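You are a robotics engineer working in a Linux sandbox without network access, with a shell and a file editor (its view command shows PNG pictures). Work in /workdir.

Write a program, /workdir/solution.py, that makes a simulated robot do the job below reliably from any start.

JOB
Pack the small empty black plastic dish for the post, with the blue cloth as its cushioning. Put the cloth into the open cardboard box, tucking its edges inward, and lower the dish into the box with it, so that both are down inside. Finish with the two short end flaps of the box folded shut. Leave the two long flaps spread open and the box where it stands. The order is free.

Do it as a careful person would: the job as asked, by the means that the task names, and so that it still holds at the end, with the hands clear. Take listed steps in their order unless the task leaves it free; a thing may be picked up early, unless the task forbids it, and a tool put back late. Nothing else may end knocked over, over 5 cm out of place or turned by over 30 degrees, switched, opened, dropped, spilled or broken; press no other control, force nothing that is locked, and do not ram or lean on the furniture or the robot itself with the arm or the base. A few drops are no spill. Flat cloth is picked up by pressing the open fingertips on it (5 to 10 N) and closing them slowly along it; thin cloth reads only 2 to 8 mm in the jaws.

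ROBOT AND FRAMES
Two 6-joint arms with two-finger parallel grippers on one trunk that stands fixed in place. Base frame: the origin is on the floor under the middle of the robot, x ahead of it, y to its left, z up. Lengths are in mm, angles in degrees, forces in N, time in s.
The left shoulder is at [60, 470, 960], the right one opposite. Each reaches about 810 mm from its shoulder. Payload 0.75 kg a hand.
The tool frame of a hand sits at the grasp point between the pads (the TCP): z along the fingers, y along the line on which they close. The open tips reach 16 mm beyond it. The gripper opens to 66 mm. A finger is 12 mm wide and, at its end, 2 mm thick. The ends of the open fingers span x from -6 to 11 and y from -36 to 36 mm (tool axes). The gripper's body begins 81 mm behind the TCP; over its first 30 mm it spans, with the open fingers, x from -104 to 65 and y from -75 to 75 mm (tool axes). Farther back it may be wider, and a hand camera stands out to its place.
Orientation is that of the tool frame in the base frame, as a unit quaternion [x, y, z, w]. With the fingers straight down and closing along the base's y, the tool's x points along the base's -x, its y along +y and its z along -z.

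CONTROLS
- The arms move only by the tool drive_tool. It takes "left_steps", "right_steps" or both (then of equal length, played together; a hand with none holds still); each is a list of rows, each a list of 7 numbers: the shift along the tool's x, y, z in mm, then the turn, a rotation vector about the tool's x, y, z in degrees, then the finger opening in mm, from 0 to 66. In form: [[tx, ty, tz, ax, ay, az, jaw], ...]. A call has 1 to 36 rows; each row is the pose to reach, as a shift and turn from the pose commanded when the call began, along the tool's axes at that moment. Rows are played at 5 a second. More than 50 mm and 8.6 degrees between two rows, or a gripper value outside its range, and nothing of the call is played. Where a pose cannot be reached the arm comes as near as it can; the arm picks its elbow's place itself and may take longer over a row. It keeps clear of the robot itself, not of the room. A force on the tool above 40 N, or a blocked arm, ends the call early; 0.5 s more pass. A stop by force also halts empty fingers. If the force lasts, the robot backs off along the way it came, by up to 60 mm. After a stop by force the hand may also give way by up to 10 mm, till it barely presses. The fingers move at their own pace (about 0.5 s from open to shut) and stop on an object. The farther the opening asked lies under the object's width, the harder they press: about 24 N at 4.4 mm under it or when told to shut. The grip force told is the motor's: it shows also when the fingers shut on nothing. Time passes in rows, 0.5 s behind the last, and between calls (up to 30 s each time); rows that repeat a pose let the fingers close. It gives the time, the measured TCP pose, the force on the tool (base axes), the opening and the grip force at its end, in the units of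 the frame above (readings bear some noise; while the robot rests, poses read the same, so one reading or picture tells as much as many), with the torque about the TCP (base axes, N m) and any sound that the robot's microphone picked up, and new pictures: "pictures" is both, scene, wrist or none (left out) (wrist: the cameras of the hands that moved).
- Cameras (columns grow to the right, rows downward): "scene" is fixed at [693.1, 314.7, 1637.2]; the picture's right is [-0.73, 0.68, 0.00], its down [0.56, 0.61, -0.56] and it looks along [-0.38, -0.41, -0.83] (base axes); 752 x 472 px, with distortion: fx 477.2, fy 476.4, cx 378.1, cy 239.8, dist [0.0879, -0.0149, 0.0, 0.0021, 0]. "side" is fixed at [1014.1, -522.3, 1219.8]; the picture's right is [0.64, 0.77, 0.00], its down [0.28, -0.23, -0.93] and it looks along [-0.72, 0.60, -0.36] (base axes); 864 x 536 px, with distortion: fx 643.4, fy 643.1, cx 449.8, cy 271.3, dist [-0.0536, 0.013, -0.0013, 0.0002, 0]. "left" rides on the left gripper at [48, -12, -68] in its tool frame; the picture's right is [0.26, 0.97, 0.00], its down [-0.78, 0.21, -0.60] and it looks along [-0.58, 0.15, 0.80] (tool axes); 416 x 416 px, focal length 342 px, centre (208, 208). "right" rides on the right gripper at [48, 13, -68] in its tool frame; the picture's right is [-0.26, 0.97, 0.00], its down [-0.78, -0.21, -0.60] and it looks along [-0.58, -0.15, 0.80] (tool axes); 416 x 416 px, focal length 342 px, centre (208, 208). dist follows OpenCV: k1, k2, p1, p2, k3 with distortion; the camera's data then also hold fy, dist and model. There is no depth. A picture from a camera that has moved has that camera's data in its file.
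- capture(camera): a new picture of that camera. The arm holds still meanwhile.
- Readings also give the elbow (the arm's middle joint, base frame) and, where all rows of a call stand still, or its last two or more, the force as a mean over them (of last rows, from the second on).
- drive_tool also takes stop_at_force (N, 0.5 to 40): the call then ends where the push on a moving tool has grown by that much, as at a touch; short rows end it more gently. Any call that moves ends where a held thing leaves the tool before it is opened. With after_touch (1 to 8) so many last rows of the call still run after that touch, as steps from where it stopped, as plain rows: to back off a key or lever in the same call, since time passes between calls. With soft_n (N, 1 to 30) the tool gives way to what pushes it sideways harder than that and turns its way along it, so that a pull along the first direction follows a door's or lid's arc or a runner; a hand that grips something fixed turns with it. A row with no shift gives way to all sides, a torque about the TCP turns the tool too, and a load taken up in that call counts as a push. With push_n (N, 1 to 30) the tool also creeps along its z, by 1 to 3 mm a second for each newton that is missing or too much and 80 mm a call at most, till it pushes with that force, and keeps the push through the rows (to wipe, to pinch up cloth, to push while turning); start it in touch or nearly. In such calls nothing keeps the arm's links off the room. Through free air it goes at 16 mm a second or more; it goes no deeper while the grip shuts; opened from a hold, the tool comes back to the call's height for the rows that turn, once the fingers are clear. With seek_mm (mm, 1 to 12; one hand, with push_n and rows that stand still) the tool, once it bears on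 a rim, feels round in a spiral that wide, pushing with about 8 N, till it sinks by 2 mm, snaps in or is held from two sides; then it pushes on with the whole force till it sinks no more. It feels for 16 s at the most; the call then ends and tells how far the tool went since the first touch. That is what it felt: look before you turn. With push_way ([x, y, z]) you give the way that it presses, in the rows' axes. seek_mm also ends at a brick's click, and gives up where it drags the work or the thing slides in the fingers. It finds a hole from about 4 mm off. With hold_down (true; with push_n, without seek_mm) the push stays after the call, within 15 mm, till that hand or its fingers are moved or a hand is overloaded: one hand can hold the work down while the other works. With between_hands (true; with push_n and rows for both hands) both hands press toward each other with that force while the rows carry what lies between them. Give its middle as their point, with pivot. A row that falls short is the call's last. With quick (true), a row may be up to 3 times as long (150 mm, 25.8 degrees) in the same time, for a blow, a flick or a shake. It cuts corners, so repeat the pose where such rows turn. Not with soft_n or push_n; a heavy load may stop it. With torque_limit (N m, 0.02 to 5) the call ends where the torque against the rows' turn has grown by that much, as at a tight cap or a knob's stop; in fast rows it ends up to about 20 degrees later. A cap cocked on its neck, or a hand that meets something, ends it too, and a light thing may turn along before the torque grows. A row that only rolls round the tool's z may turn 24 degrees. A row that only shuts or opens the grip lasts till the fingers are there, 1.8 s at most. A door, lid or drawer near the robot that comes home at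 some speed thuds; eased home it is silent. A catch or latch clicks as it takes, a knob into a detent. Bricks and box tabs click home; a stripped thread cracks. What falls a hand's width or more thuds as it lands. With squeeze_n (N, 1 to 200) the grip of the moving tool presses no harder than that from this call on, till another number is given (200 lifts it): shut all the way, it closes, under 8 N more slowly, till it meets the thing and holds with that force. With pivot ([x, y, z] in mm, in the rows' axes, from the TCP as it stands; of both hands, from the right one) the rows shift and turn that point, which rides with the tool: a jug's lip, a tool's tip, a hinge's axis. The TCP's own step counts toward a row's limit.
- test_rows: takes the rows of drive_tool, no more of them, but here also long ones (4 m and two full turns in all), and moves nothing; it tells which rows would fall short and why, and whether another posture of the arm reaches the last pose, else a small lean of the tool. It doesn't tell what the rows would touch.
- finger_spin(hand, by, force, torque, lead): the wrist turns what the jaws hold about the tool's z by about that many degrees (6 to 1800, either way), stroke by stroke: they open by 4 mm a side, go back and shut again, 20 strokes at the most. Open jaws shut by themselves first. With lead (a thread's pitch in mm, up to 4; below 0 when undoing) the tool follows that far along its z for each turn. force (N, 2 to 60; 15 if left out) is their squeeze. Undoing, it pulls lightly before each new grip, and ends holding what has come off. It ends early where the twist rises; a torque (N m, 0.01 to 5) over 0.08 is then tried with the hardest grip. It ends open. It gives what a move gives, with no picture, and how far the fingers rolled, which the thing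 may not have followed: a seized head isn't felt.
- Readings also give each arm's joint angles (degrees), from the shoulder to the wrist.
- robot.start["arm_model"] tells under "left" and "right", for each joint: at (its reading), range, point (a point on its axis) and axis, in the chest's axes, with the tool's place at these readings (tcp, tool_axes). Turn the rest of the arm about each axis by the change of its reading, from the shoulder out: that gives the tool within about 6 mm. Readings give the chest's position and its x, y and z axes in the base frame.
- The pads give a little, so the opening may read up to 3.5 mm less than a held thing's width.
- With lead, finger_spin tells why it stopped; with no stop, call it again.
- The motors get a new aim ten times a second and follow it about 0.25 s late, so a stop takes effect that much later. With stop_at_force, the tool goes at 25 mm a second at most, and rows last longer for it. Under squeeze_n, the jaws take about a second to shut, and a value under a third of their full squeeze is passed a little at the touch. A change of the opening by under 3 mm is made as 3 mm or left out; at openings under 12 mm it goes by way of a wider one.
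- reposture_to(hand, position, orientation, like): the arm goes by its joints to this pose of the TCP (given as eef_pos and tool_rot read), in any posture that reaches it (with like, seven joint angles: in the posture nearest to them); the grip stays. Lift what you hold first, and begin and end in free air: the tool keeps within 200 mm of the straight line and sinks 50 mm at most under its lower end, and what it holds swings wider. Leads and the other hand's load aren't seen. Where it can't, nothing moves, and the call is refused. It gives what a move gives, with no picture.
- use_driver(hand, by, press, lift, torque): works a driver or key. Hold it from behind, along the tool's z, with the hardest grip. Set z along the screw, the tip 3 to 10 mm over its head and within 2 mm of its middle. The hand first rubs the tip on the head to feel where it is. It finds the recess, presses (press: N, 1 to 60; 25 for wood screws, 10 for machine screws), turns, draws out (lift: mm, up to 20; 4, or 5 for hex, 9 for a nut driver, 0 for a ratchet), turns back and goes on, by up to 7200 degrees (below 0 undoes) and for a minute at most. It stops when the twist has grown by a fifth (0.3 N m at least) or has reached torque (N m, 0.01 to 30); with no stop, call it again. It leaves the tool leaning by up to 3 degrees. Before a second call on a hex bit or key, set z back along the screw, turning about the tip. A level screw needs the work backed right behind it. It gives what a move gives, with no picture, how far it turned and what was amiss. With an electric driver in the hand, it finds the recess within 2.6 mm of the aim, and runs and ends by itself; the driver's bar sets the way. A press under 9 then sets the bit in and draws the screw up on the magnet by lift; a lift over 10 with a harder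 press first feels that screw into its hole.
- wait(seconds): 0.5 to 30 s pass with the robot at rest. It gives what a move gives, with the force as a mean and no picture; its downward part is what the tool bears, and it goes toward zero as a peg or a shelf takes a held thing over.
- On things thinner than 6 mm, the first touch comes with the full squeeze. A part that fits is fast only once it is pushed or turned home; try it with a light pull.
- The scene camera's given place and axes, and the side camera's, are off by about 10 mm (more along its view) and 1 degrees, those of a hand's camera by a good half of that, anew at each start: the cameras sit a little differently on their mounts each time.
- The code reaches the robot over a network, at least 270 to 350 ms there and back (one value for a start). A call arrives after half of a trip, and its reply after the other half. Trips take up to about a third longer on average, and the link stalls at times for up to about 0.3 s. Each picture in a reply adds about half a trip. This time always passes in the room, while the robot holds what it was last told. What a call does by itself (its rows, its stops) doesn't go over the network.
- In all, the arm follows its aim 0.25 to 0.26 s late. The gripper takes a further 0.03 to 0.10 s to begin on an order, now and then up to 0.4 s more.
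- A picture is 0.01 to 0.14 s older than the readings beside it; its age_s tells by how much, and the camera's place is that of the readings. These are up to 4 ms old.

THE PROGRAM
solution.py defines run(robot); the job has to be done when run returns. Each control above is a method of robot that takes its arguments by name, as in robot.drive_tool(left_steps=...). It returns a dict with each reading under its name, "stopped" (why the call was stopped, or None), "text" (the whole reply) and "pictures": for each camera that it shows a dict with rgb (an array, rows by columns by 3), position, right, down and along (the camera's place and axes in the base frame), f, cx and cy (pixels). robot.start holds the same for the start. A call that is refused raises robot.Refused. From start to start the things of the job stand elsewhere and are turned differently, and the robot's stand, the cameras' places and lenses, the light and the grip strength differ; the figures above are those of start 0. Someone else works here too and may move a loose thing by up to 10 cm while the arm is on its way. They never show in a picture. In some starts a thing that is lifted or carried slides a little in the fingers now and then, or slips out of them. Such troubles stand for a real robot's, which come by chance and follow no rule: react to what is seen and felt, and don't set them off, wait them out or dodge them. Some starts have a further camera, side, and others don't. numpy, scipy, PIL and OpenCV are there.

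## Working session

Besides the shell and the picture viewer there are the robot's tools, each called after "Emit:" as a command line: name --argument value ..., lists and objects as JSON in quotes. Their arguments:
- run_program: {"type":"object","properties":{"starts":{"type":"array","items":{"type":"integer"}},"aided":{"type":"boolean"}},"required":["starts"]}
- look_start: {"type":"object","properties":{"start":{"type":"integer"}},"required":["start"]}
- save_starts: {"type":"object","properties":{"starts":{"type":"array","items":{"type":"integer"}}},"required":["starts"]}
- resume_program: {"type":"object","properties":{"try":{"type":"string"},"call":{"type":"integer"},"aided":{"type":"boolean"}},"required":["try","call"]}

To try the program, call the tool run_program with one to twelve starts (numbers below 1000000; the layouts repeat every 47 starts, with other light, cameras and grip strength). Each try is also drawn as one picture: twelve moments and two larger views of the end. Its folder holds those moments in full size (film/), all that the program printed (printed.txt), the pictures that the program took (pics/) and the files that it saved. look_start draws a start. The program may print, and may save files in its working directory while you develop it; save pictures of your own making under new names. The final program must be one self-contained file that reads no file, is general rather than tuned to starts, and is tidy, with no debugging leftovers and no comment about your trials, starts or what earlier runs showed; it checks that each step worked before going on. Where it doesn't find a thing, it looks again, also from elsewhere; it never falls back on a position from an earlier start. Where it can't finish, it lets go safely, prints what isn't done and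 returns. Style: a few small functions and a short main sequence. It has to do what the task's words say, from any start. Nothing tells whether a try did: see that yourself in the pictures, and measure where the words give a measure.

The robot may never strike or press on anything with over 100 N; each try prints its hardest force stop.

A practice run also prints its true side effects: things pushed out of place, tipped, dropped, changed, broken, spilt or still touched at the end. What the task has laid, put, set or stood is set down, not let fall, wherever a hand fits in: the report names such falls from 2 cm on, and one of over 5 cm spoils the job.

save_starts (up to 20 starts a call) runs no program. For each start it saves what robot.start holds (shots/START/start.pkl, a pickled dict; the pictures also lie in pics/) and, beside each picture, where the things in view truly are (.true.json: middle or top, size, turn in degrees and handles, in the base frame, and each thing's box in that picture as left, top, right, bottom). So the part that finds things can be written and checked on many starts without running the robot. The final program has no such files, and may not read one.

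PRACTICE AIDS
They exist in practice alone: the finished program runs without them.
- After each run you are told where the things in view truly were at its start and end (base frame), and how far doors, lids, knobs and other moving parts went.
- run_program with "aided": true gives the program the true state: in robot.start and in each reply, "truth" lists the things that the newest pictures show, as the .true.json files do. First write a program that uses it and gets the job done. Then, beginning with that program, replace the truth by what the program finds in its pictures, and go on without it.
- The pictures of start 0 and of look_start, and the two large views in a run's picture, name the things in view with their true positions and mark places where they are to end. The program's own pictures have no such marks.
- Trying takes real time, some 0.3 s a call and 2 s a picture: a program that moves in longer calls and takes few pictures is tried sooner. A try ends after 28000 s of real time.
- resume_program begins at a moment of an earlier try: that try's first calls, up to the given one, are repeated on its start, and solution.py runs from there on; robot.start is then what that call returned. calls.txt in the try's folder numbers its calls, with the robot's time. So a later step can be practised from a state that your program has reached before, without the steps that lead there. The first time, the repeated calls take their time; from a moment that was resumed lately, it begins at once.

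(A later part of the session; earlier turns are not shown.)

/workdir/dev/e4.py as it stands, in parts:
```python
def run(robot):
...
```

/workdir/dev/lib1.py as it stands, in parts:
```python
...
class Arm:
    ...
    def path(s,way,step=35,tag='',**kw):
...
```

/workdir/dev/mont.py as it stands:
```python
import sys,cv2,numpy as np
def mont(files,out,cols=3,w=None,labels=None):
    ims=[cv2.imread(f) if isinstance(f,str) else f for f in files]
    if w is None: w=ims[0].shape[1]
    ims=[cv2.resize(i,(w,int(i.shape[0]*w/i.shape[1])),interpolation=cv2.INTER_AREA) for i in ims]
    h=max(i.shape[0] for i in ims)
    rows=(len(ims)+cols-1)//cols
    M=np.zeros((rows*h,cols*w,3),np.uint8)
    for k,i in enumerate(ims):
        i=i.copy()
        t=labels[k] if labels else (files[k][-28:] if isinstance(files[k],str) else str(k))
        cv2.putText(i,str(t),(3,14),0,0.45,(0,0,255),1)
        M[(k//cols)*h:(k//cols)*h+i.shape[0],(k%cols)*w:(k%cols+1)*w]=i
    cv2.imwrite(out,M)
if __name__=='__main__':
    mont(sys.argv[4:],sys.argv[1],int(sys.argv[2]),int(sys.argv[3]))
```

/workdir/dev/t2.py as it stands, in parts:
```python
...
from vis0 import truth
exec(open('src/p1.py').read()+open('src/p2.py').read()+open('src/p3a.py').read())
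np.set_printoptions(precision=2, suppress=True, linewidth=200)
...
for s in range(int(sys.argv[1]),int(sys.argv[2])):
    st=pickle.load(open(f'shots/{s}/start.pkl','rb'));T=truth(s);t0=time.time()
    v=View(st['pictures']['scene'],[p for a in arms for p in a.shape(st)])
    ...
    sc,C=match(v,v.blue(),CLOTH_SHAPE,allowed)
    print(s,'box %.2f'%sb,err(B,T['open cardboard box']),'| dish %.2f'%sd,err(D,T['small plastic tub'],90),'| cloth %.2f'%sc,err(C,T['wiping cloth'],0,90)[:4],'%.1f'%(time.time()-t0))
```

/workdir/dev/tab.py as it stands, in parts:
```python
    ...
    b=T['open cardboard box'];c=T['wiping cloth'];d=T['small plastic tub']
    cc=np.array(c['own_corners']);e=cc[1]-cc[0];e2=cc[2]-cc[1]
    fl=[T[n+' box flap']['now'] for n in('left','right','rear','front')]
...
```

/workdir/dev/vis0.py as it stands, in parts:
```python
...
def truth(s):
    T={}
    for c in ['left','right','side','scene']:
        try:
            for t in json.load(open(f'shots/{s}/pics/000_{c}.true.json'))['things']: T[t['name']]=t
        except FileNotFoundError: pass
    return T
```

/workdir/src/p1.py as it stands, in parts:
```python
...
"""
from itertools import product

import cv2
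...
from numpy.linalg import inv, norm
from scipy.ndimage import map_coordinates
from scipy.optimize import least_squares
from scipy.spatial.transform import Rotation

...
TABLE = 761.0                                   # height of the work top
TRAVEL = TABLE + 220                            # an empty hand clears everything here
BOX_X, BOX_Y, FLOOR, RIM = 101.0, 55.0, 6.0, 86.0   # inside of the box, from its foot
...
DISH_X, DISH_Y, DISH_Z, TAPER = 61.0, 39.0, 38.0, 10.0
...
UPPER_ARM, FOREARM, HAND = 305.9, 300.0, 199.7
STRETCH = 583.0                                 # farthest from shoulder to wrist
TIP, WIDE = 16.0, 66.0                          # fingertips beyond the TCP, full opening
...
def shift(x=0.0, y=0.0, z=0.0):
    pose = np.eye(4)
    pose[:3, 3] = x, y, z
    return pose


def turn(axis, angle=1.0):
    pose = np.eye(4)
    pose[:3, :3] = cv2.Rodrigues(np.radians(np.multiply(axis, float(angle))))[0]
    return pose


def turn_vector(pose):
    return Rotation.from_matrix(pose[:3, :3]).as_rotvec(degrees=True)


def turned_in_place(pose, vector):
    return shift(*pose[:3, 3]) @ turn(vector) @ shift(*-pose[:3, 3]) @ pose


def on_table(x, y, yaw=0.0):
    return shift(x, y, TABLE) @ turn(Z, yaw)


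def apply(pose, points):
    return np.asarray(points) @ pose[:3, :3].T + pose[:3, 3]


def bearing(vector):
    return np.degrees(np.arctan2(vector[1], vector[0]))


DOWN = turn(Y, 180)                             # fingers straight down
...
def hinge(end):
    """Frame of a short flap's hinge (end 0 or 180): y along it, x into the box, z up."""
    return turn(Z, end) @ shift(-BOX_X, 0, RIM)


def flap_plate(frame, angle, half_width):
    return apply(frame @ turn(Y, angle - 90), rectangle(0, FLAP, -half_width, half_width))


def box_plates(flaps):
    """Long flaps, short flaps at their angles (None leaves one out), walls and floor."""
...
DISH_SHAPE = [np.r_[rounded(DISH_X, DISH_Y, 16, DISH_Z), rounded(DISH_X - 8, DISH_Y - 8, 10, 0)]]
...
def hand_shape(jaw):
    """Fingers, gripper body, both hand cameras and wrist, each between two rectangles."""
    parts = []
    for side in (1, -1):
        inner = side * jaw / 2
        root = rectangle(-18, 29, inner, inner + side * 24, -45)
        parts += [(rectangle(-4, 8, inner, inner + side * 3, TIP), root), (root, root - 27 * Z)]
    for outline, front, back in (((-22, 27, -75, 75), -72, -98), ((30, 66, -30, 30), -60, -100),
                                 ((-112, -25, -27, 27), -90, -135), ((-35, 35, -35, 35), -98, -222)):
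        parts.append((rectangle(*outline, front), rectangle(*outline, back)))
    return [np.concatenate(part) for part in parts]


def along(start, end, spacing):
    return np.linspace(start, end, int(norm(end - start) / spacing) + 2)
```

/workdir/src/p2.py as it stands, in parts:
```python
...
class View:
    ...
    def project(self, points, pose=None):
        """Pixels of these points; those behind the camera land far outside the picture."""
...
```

```bash
cd /workdir && python3 - <<'E'
s=open('src/p1.py').read()
s=s.replace("from itertools import product\n","from functools import lru_cache\nfrom itertools import product\n").replace("from scipy.spatial.transform","from scipy.spatial import ConvexHull\nfrom scipy.spatial.transform")
s=s.replace("from scipy.ndimage import map_coordinates\n","")
s=s[:s.index("def along(")]+'''def along(start, end, spacing):
    return np.linspace(start, end, int(norm(end - start) / spacing) + 2)


def dotted(plates):
    """Points all over some rectangular plates."""
    return np.concatenate([along(p, p + d - a, 8) for a, b, _, d in plates for p in along(a, b, 8)])


@lru_cache(maxsize=None)
def hand_planes(jaw):
    return np.array([ConvexHull(part).equations for part in hand_shape(jaw)]), np.concatenate(hand_shape(jaw))


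def room(pose, jaw, obstacles):
    """How far the hand keeps from the obstacle points and from the table; negative in a collision."""
    planes, corners = hand_planes(jaw)
    gaps = planes[..., :3] @ apply(inv(pose), obstacles).T + planes[..., 3:]
    return min(gaps.max(axis=1).min(), apply(pose, corners[corners[:, 2] < 0])[:, 2].min() - TABLE)
'''
open('src/p1.py','w').write(s)
E
cat > src/p2b.py <<'E'


def edge_strength(view, pixels, normals, offsets):
    """Change of brightness and colour across an edge, at offsets (pixels) along its normals."""
    def read(image, distances):
        spots = np.float32(pixels[:, None] + distances[:, None] * normals[:, None])
        return cv2.remap(np.float32(image), spots, None, cv2.INTER_LINEAR)

    steps = [read(image, offsets + 1) - read(image, offsets - 1) for image in (view.light, 2 * view.warmth)]
    return norm(steps, axis=0) * (read(cv2.erode(view.free, np.ones((5, 5)), borderValue=0), offsets) > 0.99)


def edge_points(view, edges, plates, pose, camera):
    """Points on the edges that no plate hides, with their pixels and their normals in the picture."""
    runs = [along(a, b, 4) for a, b in edges]
    points = np.concatenate([(run[1:] + run[:-1]) / 2 for run in runs])
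    pixels = view.project(apply(pose, points), camera)
    ahead = view.project(apply(pose, np.concatenate([run[1:] for run in runs])), camera) - pixels
    normals = ahead[:, ::-1] * (1, -1) / np.maximum(norm(ahead, axis=1, keepdims=True), 1e-6)
    seen = cv2.remap(view.free, np.float32(pixels[None]), None, cv2.INTER_NEAREST)[0] > 0
    rays = apply(inv(pose), camera[:3, 3]) - points
    for a, b, _, d in plates:
        to_plate = inv(np.array([b - a, d - a, np.cross(b - a, d - a)]))
        start, way = (points - a) @ to_plate, rays @ to_plate
        share = -start[:, 2] / (way[:, 2] + 1e-12)
        hit = (np.abs(start[:, :2] + share[:, None] * way[:, :2] - 0.5) < 0.51).all(axis=1)
        seen &= ~(hit & (share * norm(rays, axis=1) > 4))
    return points[seen], pixels[seen], normals[seen]


def corrected(pose, error):
    """The hand's true pose, given its read pose and the error of the reading (height and two tilts)."""
    return shift(z=error[0]) @ turned_in_place(pose, [*error[1:], 0])


def fit_edges(view, edges, plates, pose, hand, error, doubt):
    """Fit a thing on the table, and the error of the hand's reading, to the edges in a wrist picture.

    Returns the pose, the error, and the share of the edges that the picture confirms.
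    """
    mount = inv(corrected(hand, error)) @ view.pose
    guess = np.r_[pose[:2, 3], bearing(pose[:, 0]), error]

    def misses(trial):
        placed = view.project(apply(on_table(*trial[:3]), points), corrected(hand, trial[3:]) @ mount)
        return np.r_[((placed - targets) * normals).sum(axis=1), 4 * (trial[3:] - error) / doubt]

    for radius in (16, 12, 8, 6, 4, 3):
        camera = corrected(hand, guess[3:]) @ mount
        points, pixels, normals = edge_points(view, edges, plates, on_table(*guess[:3]), camera)
        if len(points) < 30:
            return pose, error, 0.0
        offsets = np.arange(-radius, radius + 0.1, 0.5)
        strength = edge_strength(view, pixels, normals, offsets)
        best = (strength * np.exp(-0.5 * (offsets / radius) ** 2)).argmax(axis=1)
        clear = strength.max(axis=1) > 0.05
        points, targets, normals = points[clear], (pixels + offsets[best, None] * normals)[clear], normals[clear]
        scale = max(radius / 4, 0.8) ** 2
        weights = scale / (scale + misses(guess) ** 2) if radius < 16 else np.ones(len(points) + 3)
        weights[-3:] = 1
        guess = least_squares(lambda trial: np.sqrt(weights) * misses(trial), guess, method="trf").x
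    view.pose = corrected(hand, guess[3:]) @ mount
    return on_table(*guess[:3]), guess[3:], np.sum(np.abs(misses(guess)[:-3]) < 2) / len(clear)


def sides(corners):
    return list(zip(corners, np.roll(corners, -1, axis=0)))


def box_edges(plates):
    return [edge for flap in plates[:-5] for edge in sides(flap)] + [wall[1:3] for wall in plates[-5:-1]]


def dish_edges(view, pose):
    outline = cv2.convexHull(np.float32(view.project(apply(pose, DISH_SHAPE[0]))), returnPoints=False)
    return sides(DISH_SHAPE[0][outline.ravel()])


def flap_angle(view, box, end):
    """The angle at which a short flap's free edges lie best on the picture's edges."""
    def support(angle):
        flap = flap_plate(hinge(end), angle, BOX_Y - 1)
        _, pixels, normals = edge_points(view, sides(flap)[:3], box_plates({}), box, view.pose)
        if len(pixels) < 15:
            return 0.0
        strength = edge_strength(view, pixels, normals, np.array([-0.7, 0.7])).mean(axis=1)
        return np.mean(strength / (strength + 0.15))

    return max(range(-60, 93, 2), key=support)
E
cat > src/p3.py <<'E'


# Moving

class Arm:
    """One arm. Its callers speak of true poses; it allows for reading errors and joint friction."""

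    def __init__(self, robot, side, readings):
        self.robot, self.side, self.readings = robot, side, readings
        self.sign = 1 if side == "left" else -1
        self.shoulder = np.array([60.0, 470.0 * self.sign, 960.0])
        self.error = np.zeros(3)
        self.jaw = WIDE if self.reading("grasp_force") < 3 else 0.0
        self.lead = np.array([0, 1.0, -0.3, 0, 0, 0])
        self.resync()

    def reading(self, name):
        return self.readings[f"{self.side}_{name}"]

    def read_pose(self):
        pose = shift(*self.reading("eef_pos"))
        pose[:3, :3] = Rotation.from_quat(self.reading("tool_rot")).as_matrix()
        return pose

    def resync(self):
        """Take the readings as the place aimed at, and infer the command that holds the arm there."""
        self.aim = self.joints(self.read_pose())
        self.command = self.pose_at(self.aim + self.lead)

    def pose(self):
        return corrected(self.pose_at(self.aim), self.error)

    def distance(self, point):
        return norm((point - self.shoulder)[:2])

    def joints(self, pose):
        """Waist, rise of the upper arm, bend of the elbow and the three wrist angles."""
        wrist = apply(pose, -HAND * Z) - self.shoulder
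        span = min(norm(wrist), UPPER_ARM + FOREARM - 1)
        bend = np.arccos((span ** 2 - UPPER_ARM ** 2 - FOREARM ** 2) / (2 * UPPER_ARM * FOREARM))
        rise = np.arcsin(wrist[2] / norm(wrist)) + np.arcsin(FOREARM * np.sin(bend) / span)
        arm = [bearing(wrist), *np.degrees([rise, bend])]
        rest = turn(Y, arm[1] - arm[2]) @ turn(Z, -arm[0]) @ pose @ turn(Y, -90)
        return np.r_[arm, np.degrees([np.arctan2(rest[1, 0], -rest[2, 0]), np.arccos(rest[0, 0]),
                                      np.arctan2(rest[0, 1], rest[0, 2])])]

    def pose_at(self, joints):
        waist, rise, bend, twist, pitch, roll = joints
        elbow = shift(*self.shoulder) @ turn(Z, waist) @ turn(Y, -rise) @ shift(UPPER_ARM)
        wrist = elbow @ turn(Y, bend) @ shift(FOREARM) @ turn(X, twist) @ turn(Y, pitch)
        return wrist @ turn(X, roll) @ shift(HAND) @ turn(Y, 90)

    def reach(self, pose):
        """How far within its reach the arm is at this pose, roughly in mm."""
        stretch = STRETCH - norm(apply(pose, -HAND * Z) - self.shoulder)
        return min(stretch, 5 * (self.joints(pose)[1] - 11))

    def comfort(self, pose):
        """The same, with the wrist's limits counted in."""
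        twist, pitch, roll = np.abs(self.joints(pose)[3:])
        return min(self.reach(pose), 3 * min(100 - twist, 120 - pitch, pitch - 15, 165 - roll))

    def eased(self, pose):
        """This pose with the fingers leaning outward just as far as the arm needs to reach it."""
        axis = turn(Z, bearing(pose[:3, 3] - self.shoulder))[:3, 1]
        leaned = pose
        for lean in range(1, 80):
            if norm(apply(leaned, -HAND * Z) - self.shoulder) < STRETCH + 4:
                break
            leaned = turned_in_place(pose, -lean * axis)
        return leaned

    def facing(self, point, lean=0.0, roll=0.0):
        """The hand at a point, leaning outward from the shoulder, its camera looking outward too."""
        return shift(*point) @ turn(Z, bearing(point - self.shoulder)) @ turn(Y, -lean) @ DOWN @ turn(Z, roll)

    def shape(self):
        hand = self.read_pose()
        cube = 45 * np.array(list(product((-1, 1), repeat=3)))
        chain = [self.shoulder - 100 * Z, self.shoulder, self.reading("elbow"), apply(hand, -HAND * Z)]
        links = [np.r_[cube + a, cube + b] for a, b in zip(chain, chain[1:])]
        return [apply(hand, part) for part in hand_shape(self.reading("opening"))] + links

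    def drive(self, rows, **options):
        """Play rows; False if the robot stopped them early."""
        self.readings.update(self.robot.drive_tool(**{self.side + "_steps": rows}, **options))
        if self.readings["stopped"] or options:
            self.resync()
        if self.readings["stopped"]:
            self.command = self.read_pose()
        return not self.readings["stopped"]

    def follow(self, poses, jaw=None):
        """Go through closely spaced poses while the opening changes evenly to jaw."""
        jaws = np.linspace(self.jaw, self.jaw if jaw is None else jaw, len(poses) + 1)[1:]
        way, last = [], self.command
        for pose, self.jaw in zip(poses, jaws):
            joints = self.joints(corrected(self.eased(pose), -self.error))
            slack = (-0.1, 0.25, -0.9, 0, 0, 0), (0.1, 0.0049 * self.distance(pose[:3, 3]), 0.2, 0, 0, 0)
            self.lead, self.aim = np.clip(self.lead + 6 * (joints - self.aim), *slack), joints
            way += [(step, self.jaw) for step in between(last, self.pose_at(joints + self.lead), 49, 8.5)]
            last = way[-1][0]
        for first in range(0, len(way), 36):
            steps = [(inv(self.command) @ pose, opening) for pose, opening in way[first:first + 36]]
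            self.command = self.command @ steps[-1][0]
            if not self.drive([[*step[:3, 3], *turn_vector(step), opening] for step, opening in steps]):
                return False
        return True

    def move(self, *poses, jaw=None, step=30):
        """Go straight from pose to pose."""
        poses = [self.pose(), *poses]
        return self.follow([p for a, b in zip(poses, poses[1:]) for p in between(a, b, step, step / 5 + 1)], jaw)

    def grip(self, jaw):
        self.jaw = jaw
        return self.drive([[0, 0, 0, 0, 0, 0, jaw]] * 2)

    def travel(self, goal, height=TRAVEL, jaw=None):
        """Rise to a safe height, cross over with the wrist turning the way its joints allow, and descend."""
        start = self.pose()
        ends = [self.eased(shift(z=max(0, height - pose[2, 3])) @ pose) for pose in (start, goal)]
        first, last = (self.joints(pose) for pose in ends)
        count = int(max(norm((ends[1] - ends[0])[:3, 3]) / 40, norm((last - first)[[0, 3, 4, 5]]) / 7.5)) + 2
        crossing = [self.pose_at(joints) for joints in np.linspace(first, last, count)]
        for pose, point in zip(crossing, np.linspace(ends[0][:3, 3], ends[1][:3, 3], count)):
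            pose[:3, 3] = point
        arrived = self.follow(between(start, ends[0], 35, 7) + crossing[1:] + between(ends[1], goal, 35, 7), jaw)
        if arrived:
            aim = self.aim
            self.resync()
            self.aim = aim
        return arrived


def between(start, end, step, swing):
    """Poses on the straight way to end, at most step mm and swing degrees apart."""
    offset, vector = end[:3, 3] - start[:3, 3], turn_vector(end @ inv(start))
    count = int(max(norm(offset) / step, norm(vector) / swing)) + 1
    return [shift(*offset * share) @ turned_in_place(start, vector * share) for share in np.arange(1, count + 1) / count]
E
cat > dev/base.py <<'E'
import sys,pickle,time,json;sys.path.insert(0,'dev')
from mont import mont
from vis0 import truth
exec(''.join(open(f'src/{p}.py').read() for p in ('p1','p2','p2b','p3')))
np.set_printoptions(precision=1, suppress=True, linewidth=200)
def load(s):
    st=pickle.load(open(f'shots/{s}/start.pkl','rb'));T=truth(s)
    b=T['open cardboard box'];d=T['small plastic tub'];c=T['wiping cloth'];e=np.subtract(c['own_corners'][1],c['own_corners'][0])
    return st,on_table(*b['centre'][:2],b['yaw']),on_table(*d['centre'][:2],d['yaw']+90),on_table(*c['centre'][:2],bearing(e))
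E
cat > dev/t3.py <<'E'
exec(open('dev/base.py').read())
def fitness(arm,poses,jaw,obs,least=-99):
    f=99
    for p in poses:
        f=min(f,arm.comfort(p)+12)
        if f<least: return f
    return min(f,*(room(p,jaw,obs) for p in poses))
def grasps():
    for wall,lean,flip,tilt in product((0,180,90,-90),range(-40,41,10),(90,-90),(TAPER,0)):
        half=DISH_X if wall%180==0 else DISH_Y
        yield (wall,lean,flip,tilt),turn(Z,wall)@shift(half-3.5,0,DISH_Z-8)@turn(Y,tilt)@turn(X,lean)@DOWN@turn(Z,flip)
for s in range(47):
    st,B,D,C=load(s);t0=time.time()
    obs=apply(B,dotted(box_plates({0:-30,180:-30})));res=[]
    for arm in (Arm(None,'left',st),Arm(None,'right',st)):
        for k,G in grasps():
            f=fitness(arm,[D@G],30,obs,0)
            if f<0: continue
            f=min(f,room(arm.eased(shift(z=60)@D@G),30,obs),20)
            for yaw,u,v in product((0,180),(-24,-12,0,12,24),(0,)):
                P=B@turn(Z,yaw)@shift(u,v,FLOOR+10)@G
                g=min(f,fitness(arm,[P],16,obs,0))
                if g>0: g=min(g,room(arm.eased(shift(z=40)@P),16,obs))
                res.append((round(g-abs(k[1])*.08-abs(u)*.05-(k[3]==0)*2,1),round(f),round(g),arm.side,k,yaw,u))
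    a=Arm(None,'left',st)
    print(s,'%.0f %.0f'%(a.distance(D[:3,3]),a.distance(B[:3,3])),max(res) if res else None,'%.1f'%(time.time()-t0))
E
python3 dev/t3.py
```

```text
0 568 602 (np.float64(-1.3), 20, 4, 'left', (0, -20, -90, 0), 0, -24) 0.4
1 438 566 (np.float64(4.9), 20, 8, 'left', (0, 0, 90, 0), 180, -24) 0.6
2 582 587 (np.float64(-1.3), 11, 4, 'left', (0, 20, 90, 0), 0, -24) 0.3
3 661 628 (np.float64(-3.8), 1, 0, 'left', (0, -10, 90, 0), 180, -12) 0.1
4 610 644 (np.float64(-3.4), 20, -2, 'left', (90, 20, 90, 10.0), 180, 0) 0.2
5 606 612 (np.float64(-1.4), 20, 3, 'left', (180, -10, 90, 0), 180, 24) 0.3
6 693 634 (np.float64(-6.2), 20, -2, 'left', (0, 40, 90, 10.0), 0, 24) 0.1
7 550 603 (np.float64(2.0), 20, 6, 'left', (0, 10, 90, 0), 0, -24) 0.3
8 575 581 (np.float64(-1.3), 14, 4, 'left', (180, 20, 90, 0), 0, 24) 0.2
9 679 630 (np.float64(-7.3), 2, -5, 'left', (180, 10, -90, 10.0), 0, 24) 0.2
10 599 566 (np.float64(-4.1), 12, -1, 'left', (90, -10, -90, 0), 180, -12) 0.3
11 542 585 (np.float64(4.9), 20, 8, 'left', (180, 0, 90, 0), 0, 24) 0.4
12 488 536 (np.float64(4.9), 20, 8, 'left', (0, 0, 90, 0), 180, -24) 0.9
13 642 616 (np.float64(-3.0), 2, 2, 'left', (180, -20, -90, 0), 0, 24) 0.2
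14 546 596 (np.float64(3.3), 20, 6, 'left', (180, 0, 90, 0), 180, 24) 0.4
15 673 669 (np.float64(-3.8), 11, 1, 'left', (180, -20, -90, 0), 0, 24) 0.2
16 684 603 (np.float64(-7.5), 4, -2, 'left', (-90, -30, 90, 0), 180, 24) 0.1
17 615 605 (np.float64(2.0), 20, 6, 'left', (180, -10, -90, 0), 0, 24) 0.4
18 590 624 (np.float64(-3.6), 1, 1, 'left', (0, 20, 90, 0), 0, -24) 0.3
19 610 610 (np.float64(-1.4), 20, 3, 'left', (0, -10, 90, 0), 0, -24) 0.4
20 653 598 (np.float64(-1.2), 3, 3, 'left', (180, -10, -90, 0), 0, 24) 0.3
21 636 664 (np.float64(-1.7), 9, -2, 'left', (0, 0, 90, 10.0), 0, 0) 0.2
22 603 598 (np.float64(-1.3), 7, 4, 'left', (180, 20, 90, 0), 0, 24) 0.3
23 592 654 (np.float64(-2.7), 7, -2, 'left', (0, 0, 90, 10.0), 0, -12) 0.3
24 536 608 (np.float64(4.9), 20, 8, 'left', (180, 0, 90, 0), 180, 24) 0.7
25 590 597 (np.float64(-1.4), 20, 3, 'left', (180, 10, -90, 0), 0, 24) 0.5
26 649 660 (np.float64(-1.6), 11, 0, 'left', (90, 20, 90, 10.0), 180, 0) 0.2
27 638 626 (np.float64(-1.3), 11, 4, 'left', (0, 20, 90, 0), 0, -24) 0.3
28 619 679 (np.float64(-3.5), 5, -2, 'left', (90, 10, -90, 10.0), 0, 12) 0.4
29 620 602 (np.float64(-1.4), 14, 3, 'left', (0, -10, 90, 0), 0, -24) 0.2
30 542 582 (np.float64(4.9), 20, 8, 'left', (180, 0, 90, 0), 0, 24) 0.4
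31 662 634 (np.float64(-26.5), 7, -23, 'left', (90, -30, 90, 10.0), 180, 24) 0.1
32 775 691 (np.float64(-8.1), 2, -4, 'right', (90, -40, -90, 10.0), 180, -24) 0.1
33 572 568 (np.float64(4.9), 20, 8, 'left', (0, 0, -90, 0), 180, -24) 0.5
34 685 599 (np.float64(-6.5), 20, -1, 'left', (180, 40, -90, 0), 0, 12) 0.1
35 598 614 (np.float64(-1.3), 7, 4, 'left', (0, 20, 90, 0), 180, -24) 0.2
36 592 621 (np.float64(-1.4), 20, 3, 'left', (180, -10, 90, 0), 0, 24) 0.3
37 616 621 (np.float64(-1.3), 20, 4, 'left', (0, -20, -90, 0), 0, -24) 0.2
38 531 536 (np.float64(4.9), 20, 8, 'left', (180, 0, -90, 0), 180, 24) 0.9
39 601 636 (np.float64(-5.3), 20, -1, 'left', (0, 20, 90, 0), 0, 24) 0.2
40 603 649 (np.float64(-1.3), 20, 4, 'left', (180, -20, -90, 0), 180, 24) 0.3
41 297 340 (np.float64(4.9), 20, 8, 'left', (0, 0, 90, 0), 180, -24) 1.2
42 643 621 (np.float64(2.0), 13, 6, 'left', (180, 10, 90, 0), 0, 24) 0.2
43 598 656 (np.float64(-1.8), 11, 0, 'left', (90, -10, 90, 10.0), 0, -12) 0.2
44 687 631 (np.float64(-6.8), 2, -5, 'left', (0, -10, -90, 10.0), 180, -24) 0.1
45 412 399 (np.float64(4.9), 20, 8, 'left', (180, 0, 90, 0), 180, 24) 1.3
46 571 570 (np.float64(4.9), 20, 8, 'left', (0, 0, 90, 0), 180, -24) 0.4
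```

```bash
cd /workdir && sed -i 's/((-22, 27, -75, 75), -72, -98)/((-22, 27, -75, 75), -79, -100)/; s/(root, root - 27 \* Z)/(root, root - 34 * Z)/' src/p1.py && cat > dev/t3.py <<'E'
exec(open('dev/base.py').read())
def fitness(arm,poses,jaw,obs,least=-99):
    f=99
    for p in poses:
        f=min(f,arm.comfort(p)+12)
        if f<least: return f
    return min(f,*(room(p,jaw,obs) for p in poses))
def grasps():
    for wall,lean,flip in product((0,180,90,-90),range(-40,41,10),(90,-90)):
        half=DISH_X if wall%180==0 else DISH_Y
        yield (wall,lean,flip),turn(Z,wall)@shift(half-3.5,0,DISH_Z-5),turn(X,lean)@DOWN@turn(Z,flip)
out=[]
for s in range(47):
    st,B,D,C=load(s);t0=time.time()
    obs=apply(B,dotted(box_plates({0:-30,180:-30})));res=[]
    for arm in (Arm(None,'left',st),Arm(None,'right',st)):
        for k,W,G in grasps():
            f,tilt=max((min(fitness(arm,[D@W@turn(Y,t)@G],30,obs,0),15)-abs(t-10)*.1,t) for t in (0,10,20))
            if f<0: continue
            for yaw,u,t,side in product((0,180),(-24,-12,0,12,24),(-8,0,10),(-8,0,8)):
                P=B@turn(Z,yaw)@shift(u,-10*np.sin(np.radians(k[0])),FLOOR+18)@W@turn(Y,t)@turn(X,side)@G
                g=min(f,fitness(arm,[P],14,obs,0))
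                if g>0: g=min(g,room(arm.eased(shift(z=40)@P),14,obs))
                res.append((float(round(g-abs(k[1])*.08-abs(u)*.08-(10-t)*.2-abs(side)*.3,1)),round(f),round(g),arm.side,k,tilt,'place',yaw,u,t,side))
    a=Arm(None,'left',st)
    print(s,'%.0f %.0f'%(a.distance(D[:3,3]),a.distance(B[:3,3])),max(res) if res else None,'%.1f'%(time.time()-t0))
E
python3 dev/t3.py
```

```text
0 568 602 (6.2, 15, 11, 'left', (0, -10, 90), 10, 'place', 0, -24, 0, 0) 1.8
1 438 566 (11.1, 15, 15, 'left', (0, 0, 90), 10, 'place', 180, -24, 0, 0) 2.5
2 582 587 (4.1, 12, 10, 'left', (0, 20, 90), 10, 'place', 0, -24, 0, 0) 1.1
3 661 628 (4.8, 15, 8, 'left', (0, 0, -90), 10, 'place', 180, -12, 0, 0) 0.7
4 610 644 (3.2, 14, 9, 'left', (0, -20, -90), 20, 'place', 180, -12, -8, 0) 0.7
5 606 612 (6.2, 15, 11, 'left', (180, -10, 90), 10, 'place', 180, 24, 0, 0) 1.0
6 693 634 (-0.6, 14, 8, 'left', (0, 30, 90), 20, 'place', 0, -24, 0, -8) 0.5
7 550 603 (7.2, 15, 12, 'left', (0, 10, 90), 10, 'place', 0, -24, 0, 0) 1.4
8 575 581 (4.7, 14, 14, 'left', (180, 20, 90), 10, 'place', 0, 24, -8, -8) 1.1
9 679 630 (4.5, 14, 12, 'left', (180, 10, 90), 20, 'place', 0, 12, -8, 8) 0.7
10 599 566 (4.6, 15, 8, 'left', (90, 0, 90), 10, 'place', 180, 0, -8, 0) 1.3
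11 542 585 (11.1, 15, 15, 'left', (180, 0, 90), 10, 'place', 0, 24, 0, 0) 2.2
12 488 536 (11.1, 15, 15, 'left', (0, 0, 90), 10, 'place', 180, -24, 0, 0) 5.3
13 642 616 (-0.3, 15, 3, 'left', (-90, 0, 90), 10, 'place', 0, 12, 0, 0) 0.8
14 546 596 (8.7, 15, 15, 'left', (180, 10, 90), 10, 'place', 0, 24, -8, 0) 2.1
15 673 669 (-0.7, 15, 4, 'left', (180, -20, -90), 10, 'place', 0, 12, 0, 0) 0.6
16 684 603 (4.1, 14, 10, 'left', (0, 20, 90), 20, 'place', 180, -24, 0, 0) 0.4
17 615 605 (8.7, 15, 15, 'left', (180, 10, 90), 10, 'place', 180, 24, -8, 0) 1.8
18 590 624 (-0.6, 15, 8, 'left', (0, 30, 90), 10, 'place', 0, -24, 0, -8) 0.9
19 610 610 (6.2, 15, 11, 'left', (0, 10, -90), 10, 'place', 180, -24, 0, 0) 1.4
20 653 598 (8.7, 15, 15, 'left', (180, -10, -90), 10, 'place', 0, 24, -8, 0) 1.2
21 636 664 (2.1, 7, 7, 'right', (90, 10, -90), 20, 'place', 180, 0, -8, 0) 0.9
22 603 598 (3.1, 8, 8, 'left', (180, 10, -90), 20, 'place', 0, 24, 0, 0) 0.7
23 592 654 (2.4, 14, 8, 'left', (0, -20, -90), 20, 'place', 0, -24, 0, 0) 1.1
24 536 608 (8.7, 15, 14, 'left', (180, -10, -90), 10, 'place', 180, 12, -8, 0) 2.8
25 590 597 (6.2, 15, 11, 'left', (180, 10, -90), 10, 'place', 0, 24, 0, 0) 1.5
26 649 660 (-3.8, 11, 0, 'left', (0, -20, 90), 0, 'place', 180, -24, 10, 0) 0.5
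27 638 626 (4.8, 15, 8, 'left', (0, 0, -90), 10, 'place', 0, -12, 0, 0) 0.9
28 619 679 (1.2, 5, 5, 'right', (90, 0, -90), 20, 'place', 180, 0, -8, 0) 2.3
29 620 602 (6.2, 15, 11, 'left', (0, -10, 90), 10, 'place', 0, -24, 0, 0) 0.8
30 542 582 (9.8, 15, 14, 'left', (180, 0, 90), 10, 'place', 0, 24, 0, 0) 1.9
31 662 634 (3.2, 14, 9, 'left', (180, 20, 90), 20, 'place', 180, 12, -8, 0) 0.4
32 775 691 (0.6, 12, 9, 'right', (180, 20, -90), 20, 'place', 180, 24, 0, -8) 0.5
33 572 568 (11.1, 15, 15, 'left', (0, 0, -90), 10, 'place', 180, -24, 0, 0) 2.6
34 685 599 (0.8, 13, 3, 'left', (90, 0, 90), 20, 'place', 0, 0, 0, 0) 0.7
35 598 614 (1.8, 9, 6, 'left', (0, 10, -90), 20, 'place', 180, 0, -8, 0) 0.7
36 592 621 (4.3, 14, 9, 'left', (180, -10, 90), 0, 'place', 0, 24, 0, 0) 0.8
37 616 621 (4.3, 14, 13, 'left', (0, -20, -90), 0, 'place', 0, -12, -8, 8) 0.9
38 531 536 (11.1, 15, 15, 'left', (180, 0, 90), 10, 'place', 180, 24, 0, 0) 5.1
39 601 636 (-4.4, 0, -4, 'left', (-90, 0, 90), 10, 'place', 0, 0, 10, 0) 0.6
40 603 649 (0.9, 15, 6, 'left', (180, -20, -90), 10, 'place', 180, 24, 0, 0) 0.8
41 297 340 (11.1, 15, 15, 'left', (0, 0, 90), 10, 'place', 180, -24, 0, 0) 5.9
42 643 621 (7.2, 14, 12, 'left', (180, 10, 90), 10, 'place', 0, 24, 0, 0) 0.8
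43 598 656 (-1.4, 1, -1, 'left', (-90, 10, -90), 0, 'place', 180, 0, 10, 0) 0.8
44 687 631 (4.1, 14, 9, 'left', (0, -10, 90), 20, 'place', 180, -24, 0, 0) 0.9
45 412 399 (11.1, 15, 15, 'left', (180, 0, 90), 10, 'place', 180, 24, 0, 0) 6.6
46 571 570 (11.1, 15, 15, 'left', (0, 0, 90), 10, 'place', 180, -24, 0, 0) 1.7
```

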